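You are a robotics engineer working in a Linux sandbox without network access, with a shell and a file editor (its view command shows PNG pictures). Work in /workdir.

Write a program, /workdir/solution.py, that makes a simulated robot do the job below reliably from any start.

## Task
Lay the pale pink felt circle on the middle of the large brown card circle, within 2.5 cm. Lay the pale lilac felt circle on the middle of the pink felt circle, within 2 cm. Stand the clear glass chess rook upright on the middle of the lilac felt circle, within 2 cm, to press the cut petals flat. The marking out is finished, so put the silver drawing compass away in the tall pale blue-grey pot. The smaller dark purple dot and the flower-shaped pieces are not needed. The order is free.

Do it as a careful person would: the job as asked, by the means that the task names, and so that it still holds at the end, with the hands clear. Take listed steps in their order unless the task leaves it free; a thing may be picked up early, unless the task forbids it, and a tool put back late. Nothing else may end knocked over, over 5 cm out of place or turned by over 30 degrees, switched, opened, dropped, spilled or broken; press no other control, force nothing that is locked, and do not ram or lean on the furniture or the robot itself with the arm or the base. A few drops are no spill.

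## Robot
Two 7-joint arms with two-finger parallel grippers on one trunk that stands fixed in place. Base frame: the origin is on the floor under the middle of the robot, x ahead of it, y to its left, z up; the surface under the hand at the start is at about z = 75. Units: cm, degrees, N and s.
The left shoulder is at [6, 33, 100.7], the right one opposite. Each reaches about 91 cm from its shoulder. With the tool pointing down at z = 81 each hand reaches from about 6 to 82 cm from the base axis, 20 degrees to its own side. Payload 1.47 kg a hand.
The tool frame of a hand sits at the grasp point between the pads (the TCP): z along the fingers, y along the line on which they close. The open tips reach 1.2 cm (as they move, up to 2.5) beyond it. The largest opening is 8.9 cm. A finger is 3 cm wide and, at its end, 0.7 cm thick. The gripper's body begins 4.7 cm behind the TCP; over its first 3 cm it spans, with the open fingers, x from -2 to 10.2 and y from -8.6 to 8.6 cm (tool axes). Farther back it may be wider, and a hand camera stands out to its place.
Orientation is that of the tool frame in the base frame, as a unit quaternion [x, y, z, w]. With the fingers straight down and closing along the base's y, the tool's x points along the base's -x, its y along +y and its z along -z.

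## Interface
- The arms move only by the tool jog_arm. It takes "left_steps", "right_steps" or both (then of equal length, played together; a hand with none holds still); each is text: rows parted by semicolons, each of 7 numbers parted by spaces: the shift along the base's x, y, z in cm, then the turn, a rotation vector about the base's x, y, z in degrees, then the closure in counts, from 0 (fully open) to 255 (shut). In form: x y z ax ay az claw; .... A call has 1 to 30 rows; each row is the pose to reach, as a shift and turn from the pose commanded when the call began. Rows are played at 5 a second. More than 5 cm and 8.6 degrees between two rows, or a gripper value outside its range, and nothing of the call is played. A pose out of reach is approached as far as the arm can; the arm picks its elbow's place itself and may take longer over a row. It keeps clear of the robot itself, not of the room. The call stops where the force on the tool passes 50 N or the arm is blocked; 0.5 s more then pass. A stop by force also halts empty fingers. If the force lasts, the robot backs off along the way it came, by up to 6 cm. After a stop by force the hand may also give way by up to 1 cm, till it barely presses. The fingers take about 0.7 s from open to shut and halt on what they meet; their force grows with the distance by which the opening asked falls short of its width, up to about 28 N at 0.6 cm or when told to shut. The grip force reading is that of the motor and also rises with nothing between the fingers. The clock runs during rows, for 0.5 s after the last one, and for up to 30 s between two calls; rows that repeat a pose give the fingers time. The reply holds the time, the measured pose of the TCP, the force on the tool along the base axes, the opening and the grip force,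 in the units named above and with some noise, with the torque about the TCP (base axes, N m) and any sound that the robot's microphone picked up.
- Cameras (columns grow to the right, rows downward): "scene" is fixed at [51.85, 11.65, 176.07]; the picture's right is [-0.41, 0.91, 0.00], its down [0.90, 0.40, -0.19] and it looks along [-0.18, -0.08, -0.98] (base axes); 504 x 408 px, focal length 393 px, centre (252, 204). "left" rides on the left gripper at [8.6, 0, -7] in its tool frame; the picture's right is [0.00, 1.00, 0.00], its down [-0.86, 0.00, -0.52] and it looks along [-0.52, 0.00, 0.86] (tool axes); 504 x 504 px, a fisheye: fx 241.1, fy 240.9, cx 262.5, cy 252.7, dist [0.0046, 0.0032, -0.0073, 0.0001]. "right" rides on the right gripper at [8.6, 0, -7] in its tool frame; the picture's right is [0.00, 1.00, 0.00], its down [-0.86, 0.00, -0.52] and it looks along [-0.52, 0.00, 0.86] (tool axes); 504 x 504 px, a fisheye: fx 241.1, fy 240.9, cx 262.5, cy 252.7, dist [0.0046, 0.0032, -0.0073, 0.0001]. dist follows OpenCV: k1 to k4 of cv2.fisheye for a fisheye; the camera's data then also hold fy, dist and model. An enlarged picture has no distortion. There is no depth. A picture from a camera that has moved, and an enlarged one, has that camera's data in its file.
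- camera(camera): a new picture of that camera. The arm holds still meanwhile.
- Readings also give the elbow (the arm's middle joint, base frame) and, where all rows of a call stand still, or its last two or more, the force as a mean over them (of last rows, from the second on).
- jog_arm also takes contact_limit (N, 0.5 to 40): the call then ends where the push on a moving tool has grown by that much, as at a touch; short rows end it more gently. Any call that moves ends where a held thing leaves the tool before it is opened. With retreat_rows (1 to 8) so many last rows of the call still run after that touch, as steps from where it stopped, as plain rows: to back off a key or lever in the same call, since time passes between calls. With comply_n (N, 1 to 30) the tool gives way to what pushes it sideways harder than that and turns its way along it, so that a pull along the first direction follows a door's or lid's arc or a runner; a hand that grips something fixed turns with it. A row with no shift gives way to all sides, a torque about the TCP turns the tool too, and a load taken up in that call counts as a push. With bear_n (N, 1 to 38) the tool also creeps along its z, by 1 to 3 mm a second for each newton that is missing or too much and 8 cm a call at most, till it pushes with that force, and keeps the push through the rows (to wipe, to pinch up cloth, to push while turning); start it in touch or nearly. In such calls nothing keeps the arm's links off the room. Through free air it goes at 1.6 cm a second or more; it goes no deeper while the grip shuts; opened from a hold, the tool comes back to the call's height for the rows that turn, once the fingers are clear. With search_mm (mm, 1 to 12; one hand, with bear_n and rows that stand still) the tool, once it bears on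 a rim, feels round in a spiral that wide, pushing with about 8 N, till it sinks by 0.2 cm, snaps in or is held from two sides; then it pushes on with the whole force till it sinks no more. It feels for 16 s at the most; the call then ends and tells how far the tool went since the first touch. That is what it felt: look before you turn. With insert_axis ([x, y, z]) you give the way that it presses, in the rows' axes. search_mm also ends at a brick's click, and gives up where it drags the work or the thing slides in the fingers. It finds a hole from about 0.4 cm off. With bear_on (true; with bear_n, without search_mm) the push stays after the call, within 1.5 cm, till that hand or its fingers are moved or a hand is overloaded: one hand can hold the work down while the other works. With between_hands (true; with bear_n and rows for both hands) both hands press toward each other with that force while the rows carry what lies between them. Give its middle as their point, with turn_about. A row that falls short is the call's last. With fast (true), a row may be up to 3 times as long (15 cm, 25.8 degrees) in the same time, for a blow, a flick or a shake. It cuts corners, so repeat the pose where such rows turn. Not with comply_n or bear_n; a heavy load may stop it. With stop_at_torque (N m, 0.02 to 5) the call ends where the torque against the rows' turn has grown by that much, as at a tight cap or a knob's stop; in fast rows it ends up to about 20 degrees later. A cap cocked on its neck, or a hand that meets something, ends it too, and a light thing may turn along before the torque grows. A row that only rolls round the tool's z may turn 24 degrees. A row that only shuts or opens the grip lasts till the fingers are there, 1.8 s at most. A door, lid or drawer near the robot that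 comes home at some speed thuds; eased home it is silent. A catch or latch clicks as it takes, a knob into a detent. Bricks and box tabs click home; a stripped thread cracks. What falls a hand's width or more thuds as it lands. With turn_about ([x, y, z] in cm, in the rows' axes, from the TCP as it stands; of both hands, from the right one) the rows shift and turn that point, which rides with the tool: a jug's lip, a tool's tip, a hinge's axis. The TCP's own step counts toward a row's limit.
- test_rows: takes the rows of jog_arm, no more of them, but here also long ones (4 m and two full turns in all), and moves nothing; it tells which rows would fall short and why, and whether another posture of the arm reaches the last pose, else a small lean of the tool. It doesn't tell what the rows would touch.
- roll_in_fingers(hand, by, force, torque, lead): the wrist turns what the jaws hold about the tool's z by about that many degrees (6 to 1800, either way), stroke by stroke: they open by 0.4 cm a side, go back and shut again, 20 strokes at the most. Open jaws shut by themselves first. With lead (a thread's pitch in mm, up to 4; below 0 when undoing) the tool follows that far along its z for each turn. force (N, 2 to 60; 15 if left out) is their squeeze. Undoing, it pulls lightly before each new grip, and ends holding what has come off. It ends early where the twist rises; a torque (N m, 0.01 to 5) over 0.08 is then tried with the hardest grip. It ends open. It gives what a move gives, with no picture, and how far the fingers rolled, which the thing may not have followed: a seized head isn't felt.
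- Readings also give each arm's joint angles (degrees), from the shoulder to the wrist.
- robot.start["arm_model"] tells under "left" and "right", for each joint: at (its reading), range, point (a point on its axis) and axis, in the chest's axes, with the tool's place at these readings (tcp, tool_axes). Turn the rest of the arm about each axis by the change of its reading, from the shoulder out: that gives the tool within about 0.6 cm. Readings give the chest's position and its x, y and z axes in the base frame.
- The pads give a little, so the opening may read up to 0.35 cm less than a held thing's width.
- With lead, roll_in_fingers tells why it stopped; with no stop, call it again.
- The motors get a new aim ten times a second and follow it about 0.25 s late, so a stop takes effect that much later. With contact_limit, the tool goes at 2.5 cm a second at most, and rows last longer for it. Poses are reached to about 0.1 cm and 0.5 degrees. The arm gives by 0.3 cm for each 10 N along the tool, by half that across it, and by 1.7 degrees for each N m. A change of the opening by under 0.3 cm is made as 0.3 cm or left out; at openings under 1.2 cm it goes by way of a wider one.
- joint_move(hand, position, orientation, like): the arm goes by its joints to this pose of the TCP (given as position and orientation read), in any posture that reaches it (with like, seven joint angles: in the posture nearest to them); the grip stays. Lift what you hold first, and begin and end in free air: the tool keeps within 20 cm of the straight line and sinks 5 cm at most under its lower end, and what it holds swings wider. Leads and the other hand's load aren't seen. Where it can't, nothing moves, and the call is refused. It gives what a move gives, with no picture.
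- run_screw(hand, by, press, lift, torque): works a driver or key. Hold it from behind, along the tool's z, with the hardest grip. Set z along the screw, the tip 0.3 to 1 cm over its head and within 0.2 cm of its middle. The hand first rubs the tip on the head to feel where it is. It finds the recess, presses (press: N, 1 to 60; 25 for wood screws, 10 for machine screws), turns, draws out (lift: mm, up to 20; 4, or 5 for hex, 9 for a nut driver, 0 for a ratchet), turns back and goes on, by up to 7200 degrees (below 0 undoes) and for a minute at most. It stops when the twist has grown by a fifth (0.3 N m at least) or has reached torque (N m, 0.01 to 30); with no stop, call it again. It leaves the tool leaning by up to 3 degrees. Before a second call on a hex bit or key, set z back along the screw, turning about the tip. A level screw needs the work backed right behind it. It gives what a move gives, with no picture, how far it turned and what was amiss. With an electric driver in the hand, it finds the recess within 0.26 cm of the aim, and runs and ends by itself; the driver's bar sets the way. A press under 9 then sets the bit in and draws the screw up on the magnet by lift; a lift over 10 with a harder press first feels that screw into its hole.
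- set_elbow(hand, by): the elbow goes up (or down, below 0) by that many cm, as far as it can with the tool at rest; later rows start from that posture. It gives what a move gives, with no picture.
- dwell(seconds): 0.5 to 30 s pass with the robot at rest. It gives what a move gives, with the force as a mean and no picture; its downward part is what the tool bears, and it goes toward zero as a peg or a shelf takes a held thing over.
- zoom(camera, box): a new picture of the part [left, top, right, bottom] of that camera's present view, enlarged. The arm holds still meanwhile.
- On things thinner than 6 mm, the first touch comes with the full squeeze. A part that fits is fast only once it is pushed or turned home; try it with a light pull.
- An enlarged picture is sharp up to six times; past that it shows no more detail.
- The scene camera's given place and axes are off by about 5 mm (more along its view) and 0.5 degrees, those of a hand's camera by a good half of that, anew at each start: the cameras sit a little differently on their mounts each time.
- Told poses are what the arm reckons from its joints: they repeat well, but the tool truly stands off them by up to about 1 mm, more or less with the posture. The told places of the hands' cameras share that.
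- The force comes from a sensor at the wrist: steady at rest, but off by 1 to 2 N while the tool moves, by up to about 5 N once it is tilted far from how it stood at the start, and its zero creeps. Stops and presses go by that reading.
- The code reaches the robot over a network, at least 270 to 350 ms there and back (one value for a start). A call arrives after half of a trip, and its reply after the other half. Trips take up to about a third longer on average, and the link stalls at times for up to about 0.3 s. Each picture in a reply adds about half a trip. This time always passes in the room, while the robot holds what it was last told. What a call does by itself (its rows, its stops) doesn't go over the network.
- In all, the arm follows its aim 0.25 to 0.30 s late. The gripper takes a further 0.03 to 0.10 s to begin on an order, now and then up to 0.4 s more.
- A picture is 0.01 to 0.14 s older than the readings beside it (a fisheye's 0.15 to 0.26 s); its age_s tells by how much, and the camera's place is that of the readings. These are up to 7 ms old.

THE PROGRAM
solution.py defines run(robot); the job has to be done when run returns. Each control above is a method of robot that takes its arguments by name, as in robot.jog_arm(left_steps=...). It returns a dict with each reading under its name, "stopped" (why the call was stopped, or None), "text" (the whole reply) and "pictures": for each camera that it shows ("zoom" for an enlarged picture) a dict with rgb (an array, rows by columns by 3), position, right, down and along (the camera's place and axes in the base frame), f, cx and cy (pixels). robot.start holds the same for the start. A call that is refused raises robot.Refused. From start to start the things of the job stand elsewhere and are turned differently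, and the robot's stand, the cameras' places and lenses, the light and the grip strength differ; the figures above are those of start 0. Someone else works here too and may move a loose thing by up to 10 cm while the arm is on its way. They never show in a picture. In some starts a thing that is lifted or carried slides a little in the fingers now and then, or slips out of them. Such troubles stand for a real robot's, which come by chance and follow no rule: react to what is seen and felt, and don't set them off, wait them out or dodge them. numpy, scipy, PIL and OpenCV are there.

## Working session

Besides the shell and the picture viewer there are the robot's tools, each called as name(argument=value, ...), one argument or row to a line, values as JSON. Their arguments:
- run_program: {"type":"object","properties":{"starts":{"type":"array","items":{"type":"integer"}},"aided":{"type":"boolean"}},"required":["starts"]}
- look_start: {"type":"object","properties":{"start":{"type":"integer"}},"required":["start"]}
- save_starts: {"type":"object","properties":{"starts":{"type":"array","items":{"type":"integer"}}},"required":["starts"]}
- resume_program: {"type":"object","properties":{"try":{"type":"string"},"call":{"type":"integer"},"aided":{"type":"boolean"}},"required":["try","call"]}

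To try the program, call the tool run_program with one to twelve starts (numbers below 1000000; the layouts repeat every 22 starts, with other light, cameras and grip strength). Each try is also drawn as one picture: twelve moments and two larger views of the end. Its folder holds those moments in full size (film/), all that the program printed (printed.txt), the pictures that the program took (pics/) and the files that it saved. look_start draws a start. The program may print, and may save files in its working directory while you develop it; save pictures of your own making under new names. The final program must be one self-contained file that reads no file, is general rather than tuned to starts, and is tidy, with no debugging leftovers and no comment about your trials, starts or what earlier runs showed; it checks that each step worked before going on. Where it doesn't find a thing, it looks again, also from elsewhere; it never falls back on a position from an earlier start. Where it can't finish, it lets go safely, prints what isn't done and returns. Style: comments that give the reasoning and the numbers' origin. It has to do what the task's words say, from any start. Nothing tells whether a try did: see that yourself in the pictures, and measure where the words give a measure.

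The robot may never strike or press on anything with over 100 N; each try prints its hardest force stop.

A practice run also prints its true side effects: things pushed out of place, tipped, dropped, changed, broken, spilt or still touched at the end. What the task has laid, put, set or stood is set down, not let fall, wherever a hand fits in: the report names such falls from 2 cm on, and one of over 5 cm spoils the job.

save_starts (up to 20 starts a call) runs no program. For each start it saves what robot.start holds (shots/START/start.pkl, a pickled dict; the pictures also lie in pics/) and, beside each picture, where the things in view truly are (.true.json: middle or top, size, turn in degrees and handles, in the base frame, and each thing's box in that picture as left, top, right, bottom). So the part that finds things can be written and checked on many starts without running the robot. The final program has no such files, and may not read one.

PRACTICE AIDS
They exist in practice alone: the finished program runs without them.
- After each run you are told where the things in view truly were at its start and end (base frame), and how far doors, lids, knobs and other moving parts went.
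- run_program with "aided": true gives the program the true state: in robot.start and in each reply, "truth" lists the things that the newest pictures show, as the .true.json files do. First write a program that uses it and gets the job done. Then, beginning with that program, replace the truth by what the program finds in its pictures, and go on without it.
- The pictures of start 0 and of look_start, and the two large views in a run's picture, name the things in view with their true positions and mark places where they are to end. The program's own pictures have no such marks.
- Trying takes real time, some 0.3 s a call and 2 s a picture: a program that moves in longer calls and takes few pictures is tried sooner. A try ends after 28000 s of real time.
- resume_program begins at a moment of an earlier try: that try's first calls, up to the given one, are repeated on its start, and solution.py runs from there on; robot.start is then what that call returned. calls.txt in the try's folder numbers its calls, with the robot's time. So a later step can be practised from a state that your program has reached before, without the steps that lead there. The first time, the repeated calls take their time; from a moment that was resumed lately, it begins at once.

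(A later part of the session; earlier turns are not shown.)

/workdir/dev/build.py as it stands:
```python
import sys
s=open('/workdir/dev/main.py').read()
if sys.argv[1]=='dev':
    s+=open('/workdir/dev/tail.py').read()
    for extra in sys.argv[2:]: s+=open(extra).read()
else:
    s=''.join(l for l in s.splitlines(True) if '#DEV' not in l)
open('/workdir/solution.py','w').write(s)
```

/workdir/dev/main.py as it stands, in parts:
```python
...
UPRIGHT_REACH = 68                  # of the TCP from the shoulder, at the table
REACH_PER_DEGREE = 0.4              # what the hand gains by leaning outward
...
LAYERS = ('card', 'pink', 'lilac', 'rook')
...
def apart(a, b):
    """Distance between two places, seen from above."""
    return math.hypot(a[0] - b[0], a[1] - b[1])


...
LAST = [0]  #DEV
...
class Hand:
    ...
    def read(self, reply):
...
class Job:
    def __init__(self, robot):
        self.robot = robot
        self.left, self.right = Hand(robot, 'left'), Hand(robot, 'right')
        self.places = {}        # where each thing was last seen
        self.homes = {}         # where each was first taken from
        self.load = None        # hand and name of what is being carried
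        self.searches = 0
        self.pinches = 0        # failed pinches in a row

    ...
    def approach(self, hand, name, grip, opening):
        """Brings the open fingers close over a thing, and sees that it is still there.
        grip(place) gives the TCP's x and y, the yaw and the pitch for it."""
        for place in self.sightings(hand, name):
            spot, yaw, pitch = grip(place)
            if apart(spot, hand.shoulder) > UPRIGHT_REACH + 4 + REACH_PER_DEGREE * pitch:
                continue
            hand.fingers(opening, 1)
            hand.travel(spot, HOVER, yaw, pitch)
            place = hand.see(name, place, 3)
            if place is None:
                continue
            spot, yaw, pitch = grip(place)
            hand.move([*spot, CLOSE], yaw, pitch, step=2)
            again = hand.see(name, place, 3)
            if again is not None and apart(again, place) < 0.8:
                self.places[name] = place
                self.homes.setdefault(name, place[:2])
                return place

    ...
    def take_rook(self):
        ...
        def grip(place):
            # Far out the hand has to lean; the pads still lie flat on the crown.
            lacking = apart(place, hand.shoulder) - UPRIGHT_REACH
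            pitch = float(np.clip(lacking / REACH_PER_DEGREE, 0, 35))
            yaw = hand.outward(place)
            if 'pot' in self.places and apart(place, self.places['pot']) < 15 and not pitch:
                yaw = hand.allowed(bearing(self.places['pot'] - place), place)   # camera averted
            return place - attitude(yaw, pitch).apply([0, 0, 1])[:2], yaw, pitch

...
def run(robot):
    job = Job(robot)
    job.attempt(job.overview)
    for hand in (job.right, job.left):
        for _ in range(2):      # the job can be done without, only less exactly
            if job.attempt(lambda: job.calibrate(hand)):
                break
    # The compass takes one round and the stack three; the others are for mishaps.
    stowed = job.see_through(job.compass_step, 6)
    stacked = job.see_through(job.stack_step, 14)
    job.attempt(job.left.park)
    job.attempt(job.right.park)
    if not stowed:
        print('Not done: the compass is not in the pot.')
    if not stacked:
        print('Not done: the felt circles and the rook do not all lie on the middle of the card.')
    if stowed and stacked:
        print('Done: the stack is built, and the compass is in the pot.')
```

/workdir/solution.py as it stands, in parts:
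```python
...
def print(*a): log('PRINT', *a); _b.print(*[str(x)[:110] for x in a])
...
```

run_program(
  starts=[2011,2016],
  aided=true,
)

```text
start 2011: the program ran to its end; ended at 286 s after 163 calls; force stops 0; side effects: none; picture: runs/025_start2011/film.png
truly, at the start (base frame, cm): pink felt circle middle [39.9, -7.7, 75.1], its own corners [[37.8, -5.5, 75.1], [37.8, -9.7, 75.1], [42.0, -9.8, 75.1], [42.1, -5.6, 75.1]], 100% lying open; large card circle middle [59.0, -6.0, 75.0], its own corners [[53.3, -0.3, 75.0], [53.3, -11.7, 75.0], [64.7, -11.7, 75.0], [64.7, -0.3, 75.0]], 100% lying open; lilac felt circle middle [40.0, -14.5, 75.1], its own corners [[37.9, -12.4, 75.1], [37.9, -16.6, 75.1], [42.1, -16.6, 75.1], [42.1, -12.4, 75.1]], 100% lying open; glass chess rook middle [48.2, 21.4, 77.8], turned -171.0 degrees; drawing compass middle [42.0, 2.8, 75.4], turned 8.0 degrees; pencil pot middle [69.3, 31.0, 79.7], turned -175.0 degrees; lilac felt sheet middle [41.4, 36.4, 75.4], its own corners [[31.8, 47.4, 75.3], [29.7, 25.8, 75.1], [50.6, 23.3, 75.4], [49.8, 49.8, 75.4]], 100% lying open; small white felt dot middle [46.5, -8.5, 75.1], its own corners [[45.1, -7.1, 75.1], [45.1, -9.9, 75.1], [47.9, -9.9, 75.1], [47.9, -7.1, 75.1]], 100% lying open; compass leg middle [43.6, -0.5, 75.3], turned to 48.1 degrees (shut 8.0, open 90.0); cutting mat middle [49.6, 30.6, 75.1], turned -90.0 degrees; light felt leaf middle [46.5, -17.1, 75.1], its own corners [[45.2, -14.6, 75.1], [45.8, -18.4, 75.1], [47.8, -19.5, 75.1], [47.2, -15.6, 75.1]], 100% lying open; short pencil middle [54.5, 34.5, 75.7], turned -78.0 degrees; medium card circle middle [55.5, 24.3, 75.3], its own corners [[53.3, 26.5, 75.3], [53.3, 22.2, 75.3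], [57.7, 22.2, 75.3], [57.7, 26.5, 75.3]], 100% lying open; dark felt leaf middle [51.2, -21.6, 75.1], its own corners [[48.5, -20.2, 75.1], [49.6, -22.3, 75.1], [53.5, -22.8, 75.1], [52.4, -20.7, 75.1]], 100% lying open; pink felt sheet middle [42.2, 47.8, 75.4], its own corners [[30.8, 56.0, 75.1], [29.6, 42.8, 75.1], [49.0, 35.4, 75.5], [52.0, 62.1, 75.2]], 100% lying open; glue gun switch middle [40.0, -38.0, 87.6], slid to 0.0 (shut 0.0, open 1.2)
truly, at the end (base frame, cm): pink felt circle middle [58.7, -6.5, 75.3], its own corners [[56.5, -4.5, 75.6], [56.6, -8.7, 75.3], [60.8, -8.6, 75.6], [60.7, -4.4, 75.2]], 100% lying open; large card circle middle [59.0, -6.3, 75.0], its own corners [[53.2, -0.7, 75.0], [53.3, -12.1, 75.0], [64.7, -12.0, 75.0], [64.6, -0.5, 75.0]], 100% lying open; lilac felt circle middle [58.5, -6.6, 75.5], its own corners [[56.3, -4.6, 75.8], [56.4, -8.7, 75.5], [60.6, -8.5, 75.8], [60.5, -4.4, 75.4]], 100% lying open; glass chess rook middle [58.7, -6.4, 77.9], turned -175.0 degrees; drawing compass middle [42.0, 2.8, 75.4], turned 8.0 degrees; pencil pot middle [69.3, 31.0, 79.7], turned -175.0 degrees; glue gun switch middle [40.0, -38.0, 87.6], slid to 0.0 (shut 0.0, open 1.2); glue stick middle [40.0, -44.6, 85.7], slid to 0.0 (shut 0.0, open 6.8); glue gun trigger middle [40.0, -36.2, 82.1], slid to -0.0 (shut 0.0, open 1.2); cordless glue gun middle [40.0, -35.9, 81.1], turned -90.0 degrees; work light switch middle [40.6, -66.4, 98.4], turned to 14.0 degrees (shut -14.0, open 14.0); lilac felt sheet middle [41.4, 36.4, 75.4], its own corners [[31.8, 47.4, 75.3], [29.7, 25.8, 75.1], [50.6, 23.3, 75.4], [49.8, 49.8, 75.4]], 100% lying open; pink felt sheet middle [42.2, 47.8, 75.4], its own corners [[30.8, 56.0, 75.1], [29.6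, 42.8, 75.1], [49.0, 35.4, 75.5], [52.0, 62.1, 75.2]], 100% lying open; pink felt flower middle [33.0, -27.0, 75.1], its own corners [[31.3, -24.7, 75.1], [30.2, -27.9, 75.1], [35.8, -27.9, 75.1], [34.7, -24.7, 75.1]], 100% lying open; small purple felt dot middle [32.0, -21.0, 75.1], its own corners [[30.6, -19.6, 75.1], [30.6, -22.4, 75.1], [33.4, -22.4, 75.1], [33.4, -19.6, 75.1]], 100% lying open; coral felt flower middle [38.8, -21.8, 75.1], its own corners [[37.1, -19.5, 75.1], [36.0, -22.7, 75.1], [41.6, -22.7, 75.1], [40.5, -19.5, 75.1]], 100% lying open
truly, parts that move: compass leg turns from 8 (shut) to 90 (open) degrees: 48.1 at the start, 48.1 to 48.1 on the way, 48.1 at the end; glue gun switch slides from 0 (shut) to 12 (open) mm: 0 at the start, 0 to 0 on the way, 0 at the end; glue stick slides from 0 (shut) to 68 (open) mm: 0 at the start, 0 to 0 on the way, 0 at the end; glue gun trigger slides from 0 (shut) to 12 (open) mm: -0 at the start, -0 to -0 on the way, -0 at the end; work light switch turns from -14 (shut) to 14 (open) degrees: 14 at the start, 14 to 14 on the way, 14 at the end
Done: the stack is built, and the compass is in the pot.

start 2016: the program ran to its end; ended at 266 s after 141 calls; force stops 0; side effects: none; picture: runs/025_start2016/film.png
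truly, at the start (base frame, cm): pink felt circle middle [50.0, -7.5, 75.1], its own corners [[47.9, -5.4, 75.1], [47.9, -9.6, 75.1], [52.1, -9.6, 75.1], [52.1, -5.4, 75.1]], 100% lying open; large card circle middle [69.0, -6.0, 75.0], its own corners [[63.3, -0.3, 75.0], [63.3, -11.7, 75.0], [74.7, -11.7, 75.0], [74.7, -0.3, 75.0]], 100% lying open; lilac felt circle middle [50.0, -14.5, 75.1], its own corners [[47.9, -12.4, 75.1], [47.9, -16.6, 75.1], [52.1, -16.6, 75.1], [52.1, -12.4, 75.1]], 100% lying open; glass chess rook middle [61.2, 9.2, 77.8], turned 160.0 degrees; drawing compass middle [55.1, 0.0, 75.4], turned 26.0 degrees; pencil pot middle [73.7, 28.6, 79.9], turned 175.0 degrees; lilac felt sheet middle [51.4, 36.4, 75.4], its own corners [[41.8, 47.4, 75.3], [39.7, 25.8, 75.1], [60.6, 23.3, 75.4], [59.8, 49.8, 75.4]], 100% lying open; small purple felt dot middle [42.0, -21.0, 75.1], its own corners [[40.6, -19.6, 75.1], [40.6, -22.4, 75.1], [43.4, -22.4, 75.1], [43.4, -19.6, 75.1]], 100% lying open; glue gun switch middle [50.0, -38.0, 87.6], slid to 0.0 (shut 0.0, open 1.2); cutting mat middle [59.6, 30.6, 75.1], turned -90.0 degrees; coral felt flower middle [48.8, -21.8, 75.1], its own corners [[47.1, -19.5, 75.1], [46.0, -22.7, 75.1], [51.6, -22.7, 75.1], [50.5, -19.5, 75.1]], 100% lying open; pink felt flower middle [43.0, -27.0, 75.1], its own corners [[41.3, -24.7, 75.1], [40.2, -27.9, 75.1], [45.8, -27.9, 75.1], [44.7, -24.7, 75.1]], 100% lying open; small white felt dot middle [56.5, -8.5, 75.1], its own corners [[55.1, -7.1, 75.1], [55.1, -9.9, 75.1], [57.9, -9.9, 75.1], [57.9, -7.1, 75.1]], 100% lying open; medium card circle middle [65.5, 24.3, 75.3], its own corners [[63.3, 26.5, 75.3], [63.3, 22.2, 75.3], [67.7, 22.2, 75.3], [67.7,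 26.5, 75.3]], 100% lying open; glue gun trigger middle [50.0, -36.2, 82.1], slid to -0.0 (shut 0.0, open 1.2); light felt leaf middle [56.5, -17.0, 75.1], its own corners [[55.2, -14.5, 75.1], [55.8, -18.4, 75.1], [57.8, -19.5, 75.1], [57.2, -15.6, 75.1]], 100% lying open
truly, at the end (base frame, cm): pink felt circle middle [68.8, -6.3, 75.3], its own corners [[66.7, -4.3, 75.6], [66.6, -8.4, 75.3], [70.9, -8.4, 75.5], [70.9, -4.3, 75.2]], 100% lying open; large card circle middle [68.9, -6.1, 75.0], its own corners [[63.1, -0.5, 75.0], [63.2, -11.9, 75.0], [74.7, -11.8, 75.0], [74.6, -0.3, 75.0]], 100% lying open; lilac felt circle middle [68.8, -6.4, 75.5], its own corners [[66.8, -4.3, 75.9], [66.5, -8.3, 75.6], [70.7, -8.5, 75.9], [71.0, -4.4, 75.4]], 100% lying open; glass chess rook middle [69.1, -6.3, 77.9], turned 161.0 degrees; drawing compass middle [55.1, 0.0, 75.4], turned 26.0 degrees; pencil pot middle [73.7, 28.6, 79.9], turned 175.0 degrees; glue gun switch middle [50.0, -38.0, 87.6], slid to 0.0 (shut 0.0, open 1.2); glue stick middle [50.0, -44.6, 85.7], slid to 0.0 (shut 0.0, open 6.8); cordless glue gun middle [50.0, -35.9, 81.1], turned -90.0 degrees; pink felt flower middle [43.0, -27.0, 75.1], its own corners [[41.3, -24.7, 75.1], [40.2, -27.9, 75.1], [45.8, -27.9, 75.1], [44.7, -24.7, 75.1]], 100% lying open; lilac felt sheet middle [51.4, 36.4, 75.4], its own corners [[41.8, 47.4, 75.3], [39.7, 25.8, 75.1], [60.6, 23.3, 75.4], [59.8, 49.8, 75.4]], 100% lying open; pink felt sheet middle [52.2, 47.8, 75.4], its own corners [[40.7, 56.0, 75.1], [39.6, 42.8, 75.1], [59.0, 35.4, 75.5], [62.0, 62.1, 75.2]], 100% lying open; small purple felt dot middle [42.0, -21.0, 75.1], its own corners [[40.6, -19.6, 75.1], [40.6, -22.4, 75.1], [43.4, -22.4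, 75.1], [43.4, -19.6, 75.1]], 100% lying open; coral felt flower middle [48.8, -21.8, 75.1], its own corners [[47.1, -19.5, 75.1], [46.0, -22.7, 75.1], [51.6, -22.7, 75.1], [50.5, -19.5, 75.1]], 100% lying open; cutting mat middle [59.6, 30.7, 75.1], turned -90.0 degrees
truly, parts that move: glue gun switch slides from 0 (shut) to 12 (open) mm: 0 at the start, 0 to 0 on the way, 0 at the end; glue gun trigger slides from 0 (shut) to 12 (open) mm: -0 at the start, -0 to -0 on the way, -0 at the end; glue stick slides from 0 (shut) to 68 (open) mm: 0 at the start, 0 to 0 on the way, 0 at the end; work light switch turns from -14 (shut) to 14 (open) degrees: 14 at the start, 14 to 14 on the way, 14 at the end; compass leg turns from 8 (shut) to 90 (open) degrees: 48.1 at the start, 48.1 to 48.1 on the way, 48.1 at the end
Done: the stack is built, and the compass is in the pot.
```

```bash
cd /workdir; python3 dev/brief.py 025 | cut -c1-320
```

```text
== 025_start2011
  BIG 0 SEE rook pic 108 [ 31.82 -24.46] score 0.34 err [-21.18 -53.96] true [53.  29.5]
  BIG 0 SEE rook pic 115 [ 31.81 -24.45] score 0.33 err [-21.19 -53.95] true [53.  29.5]
   pink .90 .82 .90 .83 .89 .90 .90 .91 .87 .90 .87 -.40 -.40 | card .86 .93 .70 .84 .84 .84 | lilac .89 .89 .91 .81 .86 .83 | rook -.29 -.18 -.23 -.25 -.21 -.27 -.29 !.34 -.28 !.33 -.29 .63 .70 .60 .90
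== 025_start2016
   pink .94 .92 .95 .94 .94 .93 .95 .94 .92 .95 .98 -.10 -.12 | card .82 .66 .80 .83 .82 | lilac .92 .92 .93 .95 .96 .96 | rook -.21 -.15 -.13 -.22 -.12 .45 .60 .51 .84
```

```bash
cd /workdir; python3 - <<'E'
p='dev/main.py'; s=open(p).read()
def rep(a,b):
    global s
    assert s.count(a)==1,a
    s=s.replace(a,b)
rep('''        self.searches = 0
''','''        self.lacking = LAYERS[1:]       # in the stack, at the last look
        self.searches = 0
''')
rep('''                continue
            for above in LAYERS[:level:-1]:''','''                continue
            self.lacking = LAYERS[level:]
            for above in LAYERS[:level:-1]:     # what lies on top has to come off first''')
rep('''        print('Not done: the felt circles and the rook do not all lie on the middle of the card.')''',
'''        print('Not done: these are not in their place on the card:', ', '.join(job.lacking))''')
rep('''            lacking = apart(place, hand.shoulder) - UPRIGHT_REACH
            pitch = float(np.clip(lacking / REACH_PER_DEGREE, 0, 35))''','''            excess = apart(place, hand.shoulder) - UPRIGHT_REACH
            pitch = float(np.clip(excess / REACH_PER_DEGREE, 0, 35))''')
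open(p,'w').write(s)
E
python3 dev/build.py final; grep -c "DEV\|LAST" solution.py; awk 'length>110' solution.py | wc -l; python3 - <<'E'
import ast,re
s=open('/workdir/solution.py').read(); t=ast.parse(s)
names=[n.id for x in t.body if isinstance(x,ast.Assign) for tg in x.targets for n in ast.walk(tg) if isinstance(n,ast.Name)]+[n.name for n in ast.walk(t) if isinstance(n,(ast.FunctionDef,ast.ClassDef))]
print([n for n in names if len(re.findall(r'\b'+n+r'\b',s))<2], len(s.split('\n')))
print(re.findall(r'\n\n\n\n',s))
E
cp solution.py dev/final_v3.py
```

```text
0
0
[] 901
[]
```

run_program(
  starts=[3008,3009,3010,3011,3012,3013],
)

```text
start 3008: the program ran to its end; ended at 325 s after 178 calls; force stops 0; side effects: none; picture: runs/026_start3008/film.png
truly, at the start (base frame, cm): pink felt circle middle [35.0, -7.5, 75.1], its own corners [[32.9, -5.4, 75.1], [32.9, -9.6, 75.1], [37.1, -9.6, 75.1], [37.1, -5.4, 75.1]], 100% lying open; large card circle middle [54.0, -6.0, 75.0], its own corners [[48.3, -0.3, 75.0], [48.3, -11.7, 75.0], [59.7, -11.7, 75.0], [59.7, -0.3, 75.0]], 100% lying open; lilac felt circle middle [35.0, -14.5, 75.1], its own corners [[32.9, -12.4, 75.1], [32.9, -16.6, 75.1], [37.1, -16.6, 75.1], [37.1, -12.4, 75.1]], 100% lying open; glass chess rook middle [35.7, 15.2, 77.8], turned -43.0 degrees; drawing compass middle [38.6, 3.1, 75.4], turned -170.0 degrees; pencil pot middle [64.0, 26.0, 79.7], turned -90.0 degrees; small white felt dot middle [41.5, -8.5, 75.1], its own corners [[40.1, -7.1, 75.1], [40.1, -9.9, 75.1], [42.9, -9.9, 75.1], [42.9, -7.1, 75.1]], 100% lying open; light felt leaf middle [41.5, -17.0, 75.1], its own corners [[40.2, -14.5, 75.1], [40.8, -18.4, 75.1], [42.8, -19.5, 75.1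], [42.2, -15.6, 75.1]], 100% lying open; cutting mat middle [44.6, 30.6, 75.1], turned -90.0 degrees; medium card circle middle [50.5, 24.3, 75.3], its own corners [[48.3, 26.5, 75.3], [48.3, 22.2, 75.3], [52.7, 22.2, 75.3], [52.7, 26.5, 75.3]], 100% lying open; dark felt leaf middle [46.2, -21.6, 75.1], its own corners [[43.5, -20.2, 75.1], [44.6, -22.3, 75.1], [48.5, -22.8, 75.1], [47.4, -20.7, 75.1]], 100% lying open; lilac felt sheet middle [36.4, 36.4, 75.4], its own corners [[26.8, 47.4, 75.3], [24.7, 25.8, 75.1], [45.6, 23.3, 75.4], [44.8, 49.8, 75.4]], 100% lying open; short pencil middle [49.5, 34.5, 75.7], turned -78.0 degrees; small card circle middle [54.6, 18.9, 75.3], its own corners [[53.2, 20.3, 75.3], [53.2, 17.5, 75.3], [55.9, 17.5, 75.3], [55.9, 20.3, 75.3]], 100% lying open; coral felt flower middle [33.8, -21.8, 75.1], its own corners [[32.1, -19.5, 75.1], [31.0, -22.7, 75.1], [36.6, -22.7, 75.1], [35.5, -19.5, 75.1]], 100% lying open; compass leg middle [36.9, 6.4, 75.5], turned to 48.1 degrees (shut 8.0, open 90.0)
truly, at the end (base frame, cm): pink felt circle middle [53.7, -6.3, 75.2], its own corners [[51.5, -4.3, 75.6], [51.6, -8.5, 75.2], [55.8, -8.4, 75.3], [55.7, -4.2, 75.2]], 100% lying open; large card circle middle [53.9, -6.1, 75.0], its own corners [[48.2, -0.4, 75.0], [48.2, -11.9, 75.0], [59.7, -11.8, 75.0], [59.6, -0.4, 75.0]], 100% lying open; lilac felt circle middle [53.3, -6.3, 75.5], its own corners [[51.1, -4.4, 75.9], [51.2, -8.4, 75.6], [55.4, -8.4, 75.4], [55.3, -4.2, 75.5]], 100% lying open; glass chess rook middle [53.7, -6.4, 77.9], turned -44.0 degrees; drawing compass middle [65.7, 27.1, 80.6], turned -38.0 degrees; pencil pot middle [64.0, 26.0, 79.7], turned -90.0 degrees; glue gun switch middle [35.0, -38.0, 87.6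], slid to 0.0 (shut 0.0, open 1.2); glue stick middle [35.0, -44.6, 85.7], slid to 0.0 (shut 0.0, open 6.8); cordless glue gun middle [35.0, -35.9, 81.1], turned -90.0 degrees; work light switch middle [35.6, -66.4, 98.4], turned to 14.0 degrees (shut -14.0, open 14.0); lilac felt sheet middle [36.4, 36.4, 75.4], its own corners [[26.8, 47.4, 75.3], [24.7, 25.8, 75.1], [45.6, 23.3, 75.4], [44.8, 49.8, 75.4]], 100% lying open; pink felt sheet middle [37.2, 47.8, 75.4], its own corners [[25.7, 56.0, 75.1], [24.6, 42.8, 75.1], [44.0, 35.4, 75.5], [47.0, 62.1, 75.2]], 100% lying open; pink felt flower middle [28.0, -27.0, 75.1], its own corners [[26.3, -24.7, 75.1], [25.2, -27.9, 75.1], [30.8, -27.9, 75.1], [29.7, -24.7, 75.1]], 100% lying open; cutting mat middle [44.6, 30.6, 75.1], turned -90.0 degrees; short pencil middle [49.5, 34.5, 75.7], turned -78.0 degrees; chalk pencil middle [48.0, -48.0, 75.4], turned -76.0 degrees
truly, parts that move: compass leg turns from 8 (shut) to 90 (open) degrees: 48.1 at the start, 14.4 to 48.1 on the way, 14.4 at the end; glue gun switch slides from 0 (shut) to 12 (open) mm: 0 at the start, 0 to 0 on the way, 0 at the end; glue gun trigger slides from 0 (shut) to 12 (open) mm: -0 at the start, -0 to -0 on the way, -0 at the end; glue stick slides from 0 (shut) to 68 (open) mm: 0 at the start, 0 to 0 on the way, 0 at the end; work light switch turns from -14 (shut) to 14 (open) degrees: 14 at the start, 14 to 14 on the way, 14 at the end
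Done: the stack is built, and the compass is in the pot.

start 3009: the program ran to its end; ended at 372 s after 206 calls; force stops 0; side effects: none; picture: runs/026_start3009/film.png
truly, at the start (base frame, cm): pink felt circle middle [30.0, -7.5, 75.1], its own corners [[27.9, -5.4, 75.1], [27.9, -9.6, 75.1], [32.1, -9.6, 75.1], [32.1, -5.4, 75.1]], 100% lying open; large card circle middle [49.0, -6.0, 75.0], its own corners [[43.3, -0.3, 75.0], [43.3, -11.7, 75.0], [54.7, -11.7, 75.0], [54.7, -0.3, 75.0]], 100% lying open; lilac felt circle middle [30.0, -14.5, 75.1], its own corners [[27.9, -12.4, 75.1], [27.9, -16.6, 75.1], [32.1, -16.6, 75.1], [32.1, -12.4, 75.1]], 100% lying open; glass chess rook middle [27.2, 19.6, 77.8], turned 70.0 degrees; drawing compass middle [48.3, 4.1, 75.4], turned -4.0 degrees; pencil pot middle [59.0, 26.0, 79.7], turned -90.0 degrees; small white felt dot middle [36.5, -8.5, 75.1], its own corners [[35.1, -7.1, 75.1], [35.1, -9.9, 75.1], [37.9, -9.9, 75.1], [37.9, -7.1, 75.1]], 100% lying open; light felt leaf middle [36.5, -17.1, 75.1], its own corners [[35.2, -14.5, 75.1], [35.8, -18.4, 75.1], [37.8, -19.5, 75.1], [37.2, -15.6, 75.1]], 100% lying open; compass leg middle [49.1, 0.5, 75.3], turned to 48.1 degrees (shut 8.0, open 90.0); dark felt leaf middle [41.2, -21.6, 75.1], its own corners [[38.5, -20.2, 75.1], [39.6, -22.3, 75.1], [43.5, -22.8, 75.1], [42.4, -20.7, 75.1]], 100% lying open; medium card circle middle [45.5, 24.3, 75.3], its own corners [[43.3, 26.5, 75.3], [43.3, 22.2, 75.3], [47.7, 22.2, 75.3], [47.7, 26.5, 75.3]], 100% lying open; cutting mat middle [39.6, 30.6, 75.1], turned -90.0 degrees; coral felt flower middle [28.8, -21.8, 75.1], its own corners [[27.1, -19.5, 75.1], [26.0, -22.7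, 75.1], [31.6, -22.7, 75.1], [30.5, -19.5, 75.1]], 100% lying open; short pencil middle [44.5, 34.5, 75.7], turned -78.0 degrees; small card circle middle [49.6, 18.9, 75.3], its own corners [[48.2, 20.3, 75.3], [48.2, 17.5, 75.3], [50.9, 17.5, 75.3], [51.0, 20.3, 75.3]], 100% lying open; glue gun switch middle [30.0, -38.0, 87.6], slid to 0.0 (shut 0.0, open 1.2)
truly, at the end (base frame, cm): pink felt circle middle [48.2, -5.2, 75.2], its own corners [[46.2, -3.0, 75.4], [46.0, -7.2, 75.3], [50.2, -7.4, 75.4], [50.4, -3.2, 75.4]], 100% lying open; large card circle middle [48.3, -5.2, 75.0], its own corners [[42.5, 0.5, 75.0], [42.6, -10.9, 75.0], [54.1, -10.8, 75.0], [54.0, 0.6, 75.0]], 100% lying open; lilac felt circle middle [48.1, -5.6, 75.5], its own corners [[46.0, -3.5, 75.5], [46.1, -7.7, 75.7], [50.2, -7.7, 75.8], [50.3, -3.5, 75.6]], 100% lying open; glass chess rook middle [47.9, -5.5, 77.8], turned 68.0 degrees; drawing compass middle [60.5, 26.7, 80.5], turned -44.0 degrees; pencil pot middle [59.0, 26.0, 79.7], turned -90.0 degrees; glue gun switch middle [30.0, -38.0, 87.6], slid to 0.0 (shut 0.0, open 1.2); glue stick middle [30.0, -44.6, 85.7], slid to 0.0 (shut 0.0, open 6.8); cordless glue gun middle [30.0, -35.9, 81.1], turned -90.0 degrees; work light switch middle [30.6, -66.4, 98.4], turned to 14.0 degrees (shut -14.0, open 14.0); lilac felt sheet middle [31.4, 36.4, 75.4], its own corners [[21.8, 47.4, 75.3], [19.7, 25.8, 75.1], [40.6, 23.3, 75.4], [39.8, 49.8, 75.4]], 100% lying open; pink felt sheet middle [32.2, 47.8, 75.4], its own corners [[20.8, 56.0, 75.1], [19.6, 42.8, 75.1], [39.0, 35.4, 75.5], [42.0, 62.1, 75.2]], 100% lying open; cutting mat middle [39.6, 30.6, 75.1], turned -90.0 degrees; short pencil middle [44.5, 34.5, 75.7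], turned -78.0 degrees; chalk pencil middle [43.0, -48.0, 75.4], turned -76.0 degrees; marking pencil middle [47.0, -47.0, 75.4], turned -70.0 degrees
truly, parts that move: compass leg turns from 8 (shut) to 90 (open) degrees: 48.1 at the start, 16.4 to 48.1 on the way, 16.4 at the end; glue gun switch slides from 0 (shut) to 12 (open) mm: 0 at the start, 0 to 0 on the way, 0 at the end; glue stick slides from 0 (shut) to 68 (open) mm: 0 at the start, 0 to 0 on the way, 0 at the end; glue gun trigger slides from 0 (shut) to 12 (open) mm: -0 at the start, -0 to -0 on the way, -0 at the end; needle bar slides from 0 (shut) to 28 (open) mm: 0 at the start, 0 to 0 on the way, 0 at the end; work light switch turns from -14 (shut) to 14 (open) degrees: 14 at the start, 14 to 14 on the way, 14 at the end
Trouble: the fingers stand 0.00 cm apart: no proper hold on the pink
Done: the stack is built, and the compass is in the pot.

start 3010: the program ran to its end; ended at 911 s after 636 calls; force stops 0; side effects: none; picture: runs/026_start3010/film.png
truly, at the start (base frame, cm): pink felt circle middle [45.0, -7.5, 75.1], its own corners [[42.9, -5.4, 75.1], [42.9, -9.6, 75.1], [47.1, -9.6, 75.1], [47.1, -5.4, 75.1]], 100% lying open; large card circle middle [64.0, -6.0, 75.0], its own corners [[58.3, -0.3, 75.0], [58.3, -11.7, 75.0], [69.7, -11.7, 75.0], [69.7, -0.3, 75.0]], 100% lying open; lilac felt circle middle [45.0, -14.5, 75.1], its own corners [[42.9, -12.4, 75.1], [42.9, -16.6, 75.1], [47.1, -16.6, 75.1], [47.1, -12.4, 75.1]], 100% lying open; glass chess rook middle [51.0, 17.2, 77.8], turned -20.0 degrees; drawing compass middle [49.5, -0.4, 75.4], turned -155.0 degrees; pencil pot middle [74.0, 26.0, 79.7], turned -90.0 degrees; small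 purple felt dot middle [37.0, -21.0, 75.1], its own corners [[35.6, -19.6, 75.1], [35.6, -22.4, 75.1], [38.4, -22.4, 75.1], [38.4, -19.6, 75.1]], 100% lying open; small white felt dot middle [51.5, -8.5, 75.1], its own corners [[50.1, -7.1, 75.1], [50.1, -9.9, 75.1], [52.9, -9.9, 75.1], [52.9, -7.1, 75.1]], 100% lying open; coral felt flower middle [43.8, -21.8, 75.1], its own corners [[42.1, -19.5, 75.1], [41.0, -22.7, 75.1], [46.6, -22.7, 75.1], [45.5, -19.5, 75.1]], 100% lying open; compass leg middle [47.0, 2.3, 75.3], turned to 48.1 degrees (shut 8.0, open 90.0); glue gun switch middle [45.0, -38.0, 87.6], slid to 0.0 (shut 0.0, open 1.2); light felt leaf middle [51.5, -17.0, 75.1], its own corners [[50.2, -14.5, 75.1], [50.8, -18.4, 75.1], [52.8, -19.5, 75.1], [52.2, -15.6, 75.1]], 100% lying open; pink felt flower middle [38.0, -27.0, 75.1], its own corners [[36.3, -24.7, 75.1], [35.2, -27.9, 75.1], [40.8, -27.9, 75.1], [39.7, -24.7, 75.1]], 100% lying open; glue gun trigger middle [45.0, -36.2, 82.1], slid to -0.0 (shut 0.0, open 1.2); lilac felt sheet middle [46.4, 36.4, 75.4], its own corners [[36.8, 47.4, 75.3], [34.7, 25.8, 75.1], [55.6, 23.3, 75.4], [54.8, 49.8, 75.4]], 100% lying open; dark felt leaf middle [56.2, -21.6, 75.1], its own corners [[53.5, -20.2, 75.1], [54.6, -22.3, 75.1], [58.5, -22.8, 75.1], [57.4, -20.7, 75.1]], 100% lying open
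truly, at the end (base frame, cm): pink felt circle middle [63.6, -6.6, 75.3], its own corners [[61.5, -4.5, 75.3], [61.4, -8.6, 75.3], [65.7, -8.6, 75.3], [65.7, -4.6, 75.3]], 100% lying open; large card circle middle [63.9, -6.1, 75.0], its own corners [[58.2, -0.3, 75.0], [58.1, -11.8, 75.0], [69.5, -11.9, 75.0], [69.6, -0.4, 75.0]], 100% lying open; lilac felt circle middle [63.5, -6.5, 75.6], its own corners [[61.3, -4.6, 75.5], [61.3, -8.5, 75.5], [65.6, -8.5, 75.6], [65.6, -4.4, 75.5]], 100% lying open; glass chess rook middle [51.0, 17.2, 77.8], turned -20.0 degrees; drawing compass middle [75.4, 27.2, 80.5], turned -42.0 degrees; pencil pot middle [74.0, 26.0, 79.7], turned -90.0 degrees; glue gun switch middle [45.0, -38.0, 87.6], slid to 0.0 (shut 0.0, open 1.2); glue stick middle [45.0, -44.6, 85.7], slid to 0.0 (shut 0.0, open 6.8); cordless glue gun middle [45.0, -35.9, 81.1], turned -90.0 degrees; lilac felt sheet middle [46.4, 36.4, 75.4], its own corners [[36.8, 47.4, 75.3], [34.7, 25.8, 75.1], [55.6, 23.3, 75.4], [54.8, 49.8, 75.4]], 100% lying open; pink felt flower middle [38.0, -27.0, 75.1], its own corners [[36.3, -24.7, 75.1], [35.2, -27.9, 75.1], [40.8, -27.9, 75.1], [39.7, -24.7, 75.1]], 100% lying open; pink felt sheet middle [47.2, 47.8, 75.4], its own corners [[35.7, 56.0, 75.1], [34.6, 42.8, 75.1], [54.0, 35.4, 75.5], [57.0, 62.1, 75.2]], 100% lying open; small purple felt dot middle [37.0, -21.0, 75.1], its own corners [[35.6, -19.6, 75.1], [35.6, -22.4, 75.1], [38.4, -22.4, 75.1], [38.4, -19.6, 75.1]], 100% lying open; coral felt flower middle [43.8, -21.8, 75.1], its own corners [[42.1, -19.5, 75.1], [41.0, -22.7, 75.1], [46.6, -22.7, 75.1], [45.5, -19.5, 75.1]], 100% lying open; cutting mat middle [54.6, 30.6, 75.1], turned -90.0 degrees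; chalk pencil middle [58.0, -48.0, 75.4], turned -76.0 degrees
truly, parts that move: compass leg turns from 8 (shut) to 90 (open) degrees: 48.1 at the start, 17.5 to 48.1 on the way, 17.5 at the end; glue gun switch slides from 0 (shut) to 12 (open) mm: 0 at the start, 0 to 0 on the way, 0 at the end; glue gun trigger slides from 0 (shut) to 12 (open) mm: -0 at the start, -0 to -0 on the way, -0 at the end; glue stick slides from 0 (shut) to 68 (open) mm: 0 at the start, 0 to 0 on the way, 0 at the end; presser foot slides from 0 (shut) to 9 (open) mm: 0 at the start, 0 to 0 on the way, 0 at the end; needle bar slides from 0 (shut) to 28 (open) mm: 0 at the start, 0 to 0 on the way, 0 at the end; presser foot lever turns from 0 (shut) to 60 (open) degrees: 0 at the start, 0 to 0 on the way, 0 at the end
Trouble: the rook is nowhere to be seen
Trouble: the rook is nowhere to be seen
Trouble: the rook is nowhere to be seen
Trouble: the rook is nowhere to be seen
Trouble: the rook is nowhere to be seen
Trouble: the rook is nowhere to be seen
Trouble: the rook is nowhere to be seen
Trouble: the rook is nowhere to be seen
Trouble: the rook is nowhere to be seen
Trouble: the rook is nowhere to be seen
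Trouble: the rook is nowhere to be seen
Trouble: the rook is nowhere to be seen
Not done: these are not in their place on the card: rook

start 3011: the program ran to its end; ended at 332 s after 176 calls; force stops 0; side effects: none; picture: runs/026_start3011/film.png
truly, at the start (base frame, cm): pink felt circle middle [35.0, -7.5, 75.1], its own corners [[32.9, -5.4, 75.1], [32.9, -9.6, 75.1], [37.1, -9.6, 75.1], [37.1, -5.4, 75.1]], 100% lying open; large card circle middle [54.0, -6.0, 75.0], its own corners [[48.3, -0.3, 75.0], [48.3, -11.7, 75.0], [59.7, -11.7, 75.0], [59.7, -0.3, 75.0]], 100% lying open; lilac felt circle middle [35.0, -14.5, 75.1], its own corners [[32.9, -12.4, 75.1], [32.9, -16.6, 75.1], [37.1, -16.6, 75.1], [37.1, -12.4, 75.1]], 100% lying open; glass chess rook middle [34.9, 19.1, 77.8], turned 159.0 degrees; drawing compass middle [35.1, -2.0, 75.4], turned -9.0 degrees; pencil pot middle [64.0, 26.0, 79.7], turned -90.0 degrees; cutting mat middle [44.6, 30.6, 75.1], turned -90.0 degrees; medium card circle middle [50.5, 24.3, 75.3], its own corners [[48.3, 26.5, 75.3], [48.3, 22.2, 75.3], [52.7, 22.2, 75.3], [52.7, 26.5, 75.3]], 100% lying open; small card circle middle [54.6, 18.9, 75.3], its own corners [[53.2, 20.3, 75.3], [53.2, 17.5, 75.3], [55.9, 17.5, 75.3], [55.9, 20.3, 75.3]], 100% lying open; lilac felt sheet middle [36.4, 36.4, 75.4], its own corners [[26.8, 47.4, 75.3], [24.7, 25.8, 75.1], [45.6, 23.3, 75.4], [44.8, 49.8, 75.4]], 100% lying open; short pencil middle [49.5, 34.5, 75.7], turned -78.0 degrees; wooden stuffing stick middle [58.5, 15.3, 75.9], turned -108.0 degrees; compass leg middle [35.6, -5.6, 75.4], turned to 48.1 degrees (shut 8.0, open 90.0); small white felt dot middle [41.5, -8.5, 75.1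], its own corners [[40.1, -7.1, 75.1], [40.1, -9.9, 75.1], [42.9, -9.9, 75.1], [42.9, -7.1, 75.1]], 100% lying open; glue gun switch middle [35.0, -38.0, 87.6], slid to 0.0 (shut 0.0, open 1.2); light felt leaf middle [41.5, -17.0, 75.1], its own corners [[40.2, -14.5, 75.1], [40.8, -18.4, 75.1], [42.8, -19.5, 75.1], [42.2, -15.6, 75.1]], 100% lying open
truly, at the end (base frame, cm): pink felt circle middle [53.3, -5.8, 75.3], its own corners [[50.7, -4.3, 75.4], [51.8, -8.3, 75.3], [55.8, -7.3, 75.5], [54.8, -3.2, 75.3]], 100% lying open; large card circle middle [53.7, -5.9, 75.0], its own corners [[48.0, -0.2, 75.0], [48.0, -11.6, 75.0], [59.5, -11.6, 75.0], [59.4, -0.1, 75.0]], 100% lying open; lilac felt circle middle [53.3, -5.8, 75.5], its own corners [[51.2, -3.7, 75.5], [51.2, -7.9, 75.5], [55.4, -7.7, 75.9], [55.4, -3.6, 75.5]], 100% lying open; glass chess rook middle [53.3, -5.6, 77.9], turned 162.0 degrees; drawing compass middle [65.8, 26.4, 80.6], turned -51.0 degrees; pencil pot middle [64.0, 26.0, 79.7], turned -90.0 degrees; glue gun switch middle [35.0, -38.0, 87.6], slid to 0.0 (shut 0.0, open 1.2); glue stick middle [35.0, -44.6, 85.7], slid to 0.0 (shut 0.0, open 6.8); cordless glue gun middle [35.0, -35.9, 81.1], turned -90.0 degrees; work light switch middle [35.6, -66.4, 98.4], turned to 14.0 degrees (shut -14.0, open 14.0); lilac felt sheet middle [36.4, 36.4, 75.4], its own corners [[26.8, 47.4, 75.3], [24.7, 25.8, 75.1], [45.6, 23.3, 75.4], [44.8, 49.8, 75.4]], 100% lying open; pink felt sheet middle [37.2, 47.8, 75.4], its own corners [[25.7, 56.0, 75.1], [24.6, 42.8, 75.1], [44.0, 35.4, 75.5], [47.0, 62.1, 75.2]], 100% lying open; pink felt flower middle [28.0, -27.0, 75.1], its own corners [[26.3, -24.7, 75.1], [25.2, -27.9, 75.1], [30.8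, -27.9, 75.1], [29.7, -24.7, 75.1]], 100% lying open; cutting mat middle [44.6, 30.6, 75.1], turned -90.0 degrees; short pencil middle [49.5, 34.5, 75.7], turned -78.0 degrees; chalk pencil middle [48.0, -48.0, 75.4], turned -76.0 degrees
truly, parts that move: compass leg turns from 8 (shut) to 90 (open) degrees: 48.1 at the start, 14.4 to 48.1 on the way, 14.4 at the end; glue gun switch slides from 0 (shut) to 12 (open) mm: 0 at the start, 0 to 0 on the way, 0 at the end; glue stick slides from 0 (shut) to 68 (open) mm: 0 at the start, 0 to 0 on the way, 0 at the end; glue gun trigger slides from 0 (shut) to 12 (open) mm: -0 at the start, -0 to -0 on the way, -0 at the end; work light switch turns from -14 (shut) to 14 (open) degrees: 14 at the start, 14 to 14 on the way, 14 at the end
Done: the stack is built, and the compass is in the pot.

start 3012: the program ran to its end; ended at 331 s after 178 calls; force stops 0; side effects: none; picture: runs/026_start3012/film.png
truly, at the start (base frame, cm): pink felt circle middle [40.0, -17.5, 75.1], its own corners [[37.9, -15.4, 75.1], [37.9, -19.6, 75.1], [42.1, -19.6, 75.1], [42.1, -15.4, 75.1]], 100% lying open; large card circle middle [59.0, -16.0, 75.0], its own corners [[53.3, -10.3, 75.0], [53.3, -21.7, 75.0], [64.7, -21.7, 75.0], [64.7, -10.3, 75.0]], 100% lying open; lilac felt circle middle [40.0, -24.5, 75.1], its own corners [[37.9, -22.4, 75.1], [37.9, -26.6, 75.1], [42.1, -26.6, 75.1], [42.1, -22.4, 75.1]], 100% lying open; glass chess rook middle [37.0, 7.0, 77.8], turned -100.0 degrees; drawing compass middle [33.4, -22.7, 75.4], turned 87.0 degrees; pencil pot middle [69.0, 16.0, 79.7], turned -90.0 degrees; compass leg middle [36.9, -21.8, 75.4], turned to 48.1 degrees (shut 8.0,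 open 90.0); small white felt dot middle [46.5, -18.5, 75.1], its own corners [[45.1, -17.1, 75.1], [45.1, -19.9, 75.1], [47.9, -19.9, 75.1], [47.9, -17.1, 75.1]], 100% lying open; small purple felt dot middle [32.0, -31.0, 75.1], its own corners [[30.6, -29.6, 75.1], [30.6, -32.4, 75.1], [33.4, -32.4, 75.1], [33.4, -29.6, 75.1]], 100% lying open; light felt leaf middle [46.5, -27.0, 75.1], its own corners [[45.2, -24.5, 75.1], [45.8, -28.4, 75.1], [47.8, -29.5, 75.1], [47.2, -25.6, 75.1]], 100% lying open; coral felt flower middle [38.8, -31.8, 75.1], its own corners [[37.1, -29.5, 75.1], [36.0, -32.7, 75.1], [41.6, -32.7, 75.1], [40.5, -29.5, 75.1]], 100% lying open; glue gun switch middle [40.0, -48.0, 87.6], slid to 0.0 (shut 0.0, open 1.2); pink felt flower middle [33.0, -37.0, 75.1], its own corners [[31.3, -34.7, 75.1], [30.2, -37.9, 75.1], [35.8, -37.9, 75.1], [34.7, -34.7, 75.1]], 100% lying open; glue gun trigger middle [40.0, -46.2, 82.1], slid to -0.0 (shut 0.0, open 1.2); dark felt leaf middle [51.2, -31.6, 75.1], its own corners [[48.5, -30.2, 75.1], [49.6, -32.3, 75.1], [53.5, -32.8, 75.1], [52.4, -30.7, 75.1]], 100% lying open; cutting mat middle [49.6, 20.6, 75.1], turned -90.0 degrees
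truly, at the end (base frame, cm): pink felt circle middle [58.5, -16.5, 75.3], its own corners [[56.4, -14.5, 75.6], [56.5, -18.6, 75.4], [60.7, -18.5, 75.5], [60.6, -14.3, 75.4]], 100% lying open; large card circle middle [58.8, -16.2, 75.0], its own corners [[53.0, -10.5, 75.0], [53.1, -21.9, 75.0], [64.5, -21.9, 75.0], [64.5, -10.4, 75.0]], 100% lying open; lilac felt circle middle [58.3, -16.5, 75.5], its own corners [[56.2, -14.5, 75.8], [56.2, -18.5, 75.6], [60.4, -18.5, 75.7], [60.4, -14.4, 75.6]], 100% lying open; glass chess rook middle [58.5, -16.6, 77.9], turned -109.0 degrees; drawing compass middle [70.7, 16.9, 80.5], turned -56.0 degrees; pencil pot middle [69.0, 16.0, 79.7], turned -90.0 degrees; glue gun switch middle [40.0, -48.0, 87.6], slid to 0.0 (shut 0.0, open 1.2); glue stick middle [40.0, -54.6, 85.7], slid to 0.0 (shut 0.0, open 6.8); cordless glue gun middle [40.0, -45.9, 81.1], turned -90.0 degrees; pink felt flower middle [33.0, -37.0, 75.1], its own corners [[31.3, -34.7, 75.1], [30.2, -37.9, 75.1], [35.8, -37.9, 75.1], [34.7, -34.7, 75.1]], 100% lying open; small purple felt dot middle [32.0, -31.0, 75.1], its own corners [[30.6, -29.6, 75.1], [30.6, -32.4, 75.1], [33.4, -32.4, 75.1], [33.4, -29.6, 75.1]], 100% lying open; pink felt sheet middle [42.2, 37.8, 75.4], its own corners [[30.7, 46.0, 75.1], [29.6, 32.8, 75.1], [49.0, 25.4, 75.5], [52.0, 52.1, 75.2]], 100% lying open; coral felt flower middle [38.8, -31.8, 75.1], its own corners [[37.1, -29.5, 75.1], [36.0, -32.7, 75.1], [41.6, -32.7, 75.1], [40.5, -29.5, 75.1]], 100% lying open; lilac felt sheet middle [41.4, 26.4, 75.4], its own corners [[31.8, 37.4, 75.3], [29.7, 15.8, 75.1], [50.6, 13.3, 75.4], [49.8, 39.8, 75.4]], 100% lying open; light felt leaf middle [46.5, -27.0, 75.1],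 its own corners [[45.2, -24.5, 75.1], [45.8, -28.4, 75.1], [47.8, -29.5, 75.1], [47.2, -25.6, 75.1]], 100% lying open; dark felt leaf middle [51.2, -31.6, 75.1], its own corners [[48.5, -30.2, 75.1], [49.6, -32.3, 75.1], [53.5, -32.8, 75.1], [52.4, -30.7, 75.1]], 100% lying open
truly, parts that move: compass leg turns from 8 (shut) to 90 (open) degrees: 48.1 at the start, 16.8 to 48.1 on the way, 16.8 at the end; glue gun switch slides from 0 (shut) to 12 (open) mm: 0 at the start, 0 to 0 on the way, 0 at the end; glue gun trigger slides from 0 (shut) to 12 (open) mm: -0 at the start, -0 to -0 on the way, -0 at the end; doll leg turns from -12 (shut) to 85 (open) degrees: -0 at the start, -0 to -0 on the way, -0 at the end; glue stick slides from 0 (shut) to 68 (open) mm: 0 at the start, 0 to 0 on the way, 0 at the end
Done: the stack is built, and the compass is in the pot.

start 3013: the program ran to its end; ended at 317 s after 164 calls; force stops 0; side effects: none; picture: runs/026_start3013/film.png
truly, at the start (base frame, cm): pink felt circle middle [35.0, -22.5, 75.1], its own corners [[32.9, -20.4, 75.1], [32.9, -24.6, 75.1], [37.1, -24.6, 75.1], [37.1, -20.4, 75.1]], 100% lying open; large card circle middle [54.0, -21.0, 75.0], its own corners [[48.3, -15.3, 75.0], [48.3, -26.7, 75.0], [59.7, -26.7, 75.0], [59.7, -15.3, 75.0]], 100% lying open; lilac felt circle middle [35.0, -29.5, 75.1], its own corners [[32.9, -27.4, 75.1], [32.9, -31.6, 75.1], [37.1, -31.6, 75.1], [37.1, -27.4, 75.1]], 100% lying open; glass chess rook middle [39.1, 5.7, 77.8], turned -55.0 degrees; drawing compass middle [26.1, -18.8, 75.4], turned 101.0 degrees; pencil pot middle [64.0, 11.0, 79.7], turned -90.0 degrees; glue gun switch middle [35.0, -53.0, 87.6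], slid to 0.0 (shut 0.0, open 1.2); small white felt dot middle [41.5, -23.5, 75.1], its own corners [[40.1, -22.1, 75.1], [40.1, -24.9, 75.1], [42.9, -24.9, 75.1], [42.9, -22.1, 75.1]], 100% lying open; light felt leaf middle [41.5, -32.1, 75.1], its own corners [[40.2, -29.6, 75.1], [40.8, -33.4, 75.1], [42.8, -34.5, 75.1], [42.2, -30.6, 75.1]], 100% lying open; coral felt flower middle [33.8, -36.8, 75.1], its own corners [[32.1, -34.5, 75.1], [31.0, -37.7, 75.1], [36.6, -37.7, 75.1], [35.5, -34.5, 75.1]], 100% lying open; glue gun trigger middle [35.0, -51.2, 82.1], slid to -0.0 (shut 0.0, open 1.2); compass leg middle [29.3, -17.1, 75.3], turned to 48.1 degrees (shut 8.0, open 90.0); dark felt leaf middle [46.2, -36.6, 75.1], its own corners [[43.5, -35.2, 75.1], [44.6, -37.3, 75.1], [48.5, -37.8, 75.1], [47.4, -35.7, 75.1]], 100% lying open; small purple felt dot middle [27.0, -36.0, 75.1], its own corners [[25.6, -34.6, 75.1], [25.6, -37.4, 75.1], [28.4, -37.4, 75.1], [28.4, -34.6, 75.1]], 100% lying open; lilac felt sheet middle [36.4, 21.4, 75.4], its own corners [[26.8, 32.4, 75.3], [24.7, 10.8, 75.1], [45.6, 8.3, 75.4], [44.8, 34.8, 75.4]], 100% lying open; cutting mat middle [44.6, 15.6, 75.1], turned -90.0 degrees
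truly, at the end (base frame, cm): pink felt circle middle [53.4, -21.1, 75.3], its own corners [[51.2, -19.2, 75.6], [51.4, -23.3, 75.4], [55.7, -23.0, 75.5], [55.4, -18.9, 75.5]], 100% lying open; large card circle middle [53.8, -21.1, 75.0], its own corners [[48.1, -15.2, 75.0], [48.0, -26.7, 75.0], [59.4, -26.9, 75.0], [59.6, -15.4, 75.0]], 100% lying open; lilac felt circle middle [53.3, -21.2, 75.6], its own corners [[51.2, -19.3, 75.9], [51.3, -23.2, 75.7], [55.5, -23.1, 75.7], [55.4, -19.0, 75.7]], 100% lying open; glass chess rook middle [53.3, -21.2, 77.9], turned -54.0 degrees; drawing compass middle [66.3, 11.0, 80.7], turned -80.0 degrees; pencil pot middle [64.0, 11.0, 79.7], turned -90.0 degrees; glue gun switch middle [35.0, -53.0, 87.6], slid to 0.0 (shut 0.0, open 1.2); cordless glue gun middle [35.0, -50.9, 81.1], turned -90.0 degrees; glue stick middle [35.0, -59.6, 85.7], slid to 0.0 (shut 0.0, open 6.8); coral felt flower middle [33.8, -36.8, 75.1], its own corners [[32.1, -34.5, 75.1], [31.0, -37.7, 75.1], [36.6, -37.7, 75.1], [35.5, -34.5, 75.1]], 100% lying open; pink felt flower middle [28.0, -42.0, 75.1], its own corners [[26.3, -39.7, 75.1], [25.2, -42.9, 75.1], [30.7, -42.9, 75.1], [29.7, -39.7, 75.1]], 100% lying open; small purple felt dot middle [27.0, -36.0, 75.1], its own corners [[25.6, -34.6, 75.1], [25.6, -37.4, 75.1], [28.4, -37.4, 75.1], [28.4, -34.6, 75.1]], 100% lying open; pink felt sheet middle [37.2, 32.8, 75.4], its own corners [[25.8, 41.0, 75.1], [24.6, 27.8, 75.1], [44.0, 20.4, 75.5], [47.0, 47.1, 75.2]], 100% lying open; light felt leaf middle [41.5, -32.1, 75.1], its own corners [[40.2, -29.6, 75.1], [40.8, -33.4, 75.1], [42.8, -34.5, 75.1], [42.2, -30.6, 75.1]], 100% lying open; blue felt offcut middle [42.1, 51.1, 75.1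], its own corners [[32.7, 46.6, 75.1], [30.5, 41.8, 75.1], [48.6, 43.7, 75.1], [49.7, 69.1, 75.1]], 100% lying open; dark felt leaf middle [46.2, -36.6, 75.1], its own corners [[43.5, -35.2, 75.1], [44.6, -37.3, 75.1], [48.5, -37.8, 75.1], [47.4, -35.7, 75.1]], 100% lying open
truly, parts that move: glue gun switch slides from 0 (shut) to 12 (open) mm: 0 at the start, 0 to 0 on the way, 0 at the end; glue gun trigger slides from 0 (shut) to 12 (open) mm: -0 at the start, -0 to -0 on the way, -0 at the end; compass leg turns from 8 (shut) to 90 (open) degrees: 48.1 at the start, 13.2 to 48.1 on the way, 13.2 at the end; doll ear turns from -60 (shut) to 60 (open) degrees: 0.1 at the start, 0.1 to 0.1 on the way, 0.1 at the end; doll leg turns from -12 (shut) to 85 (open) degrees: -0 at the start, -0 to -0 on the way, -0 at the end; glue stick slides from 0 (shut) to 68 (open) mm: 0 at the start, 0 to 0 on the way, 0 at the end
Done: the stack is built, and the compass is in the pot.
```

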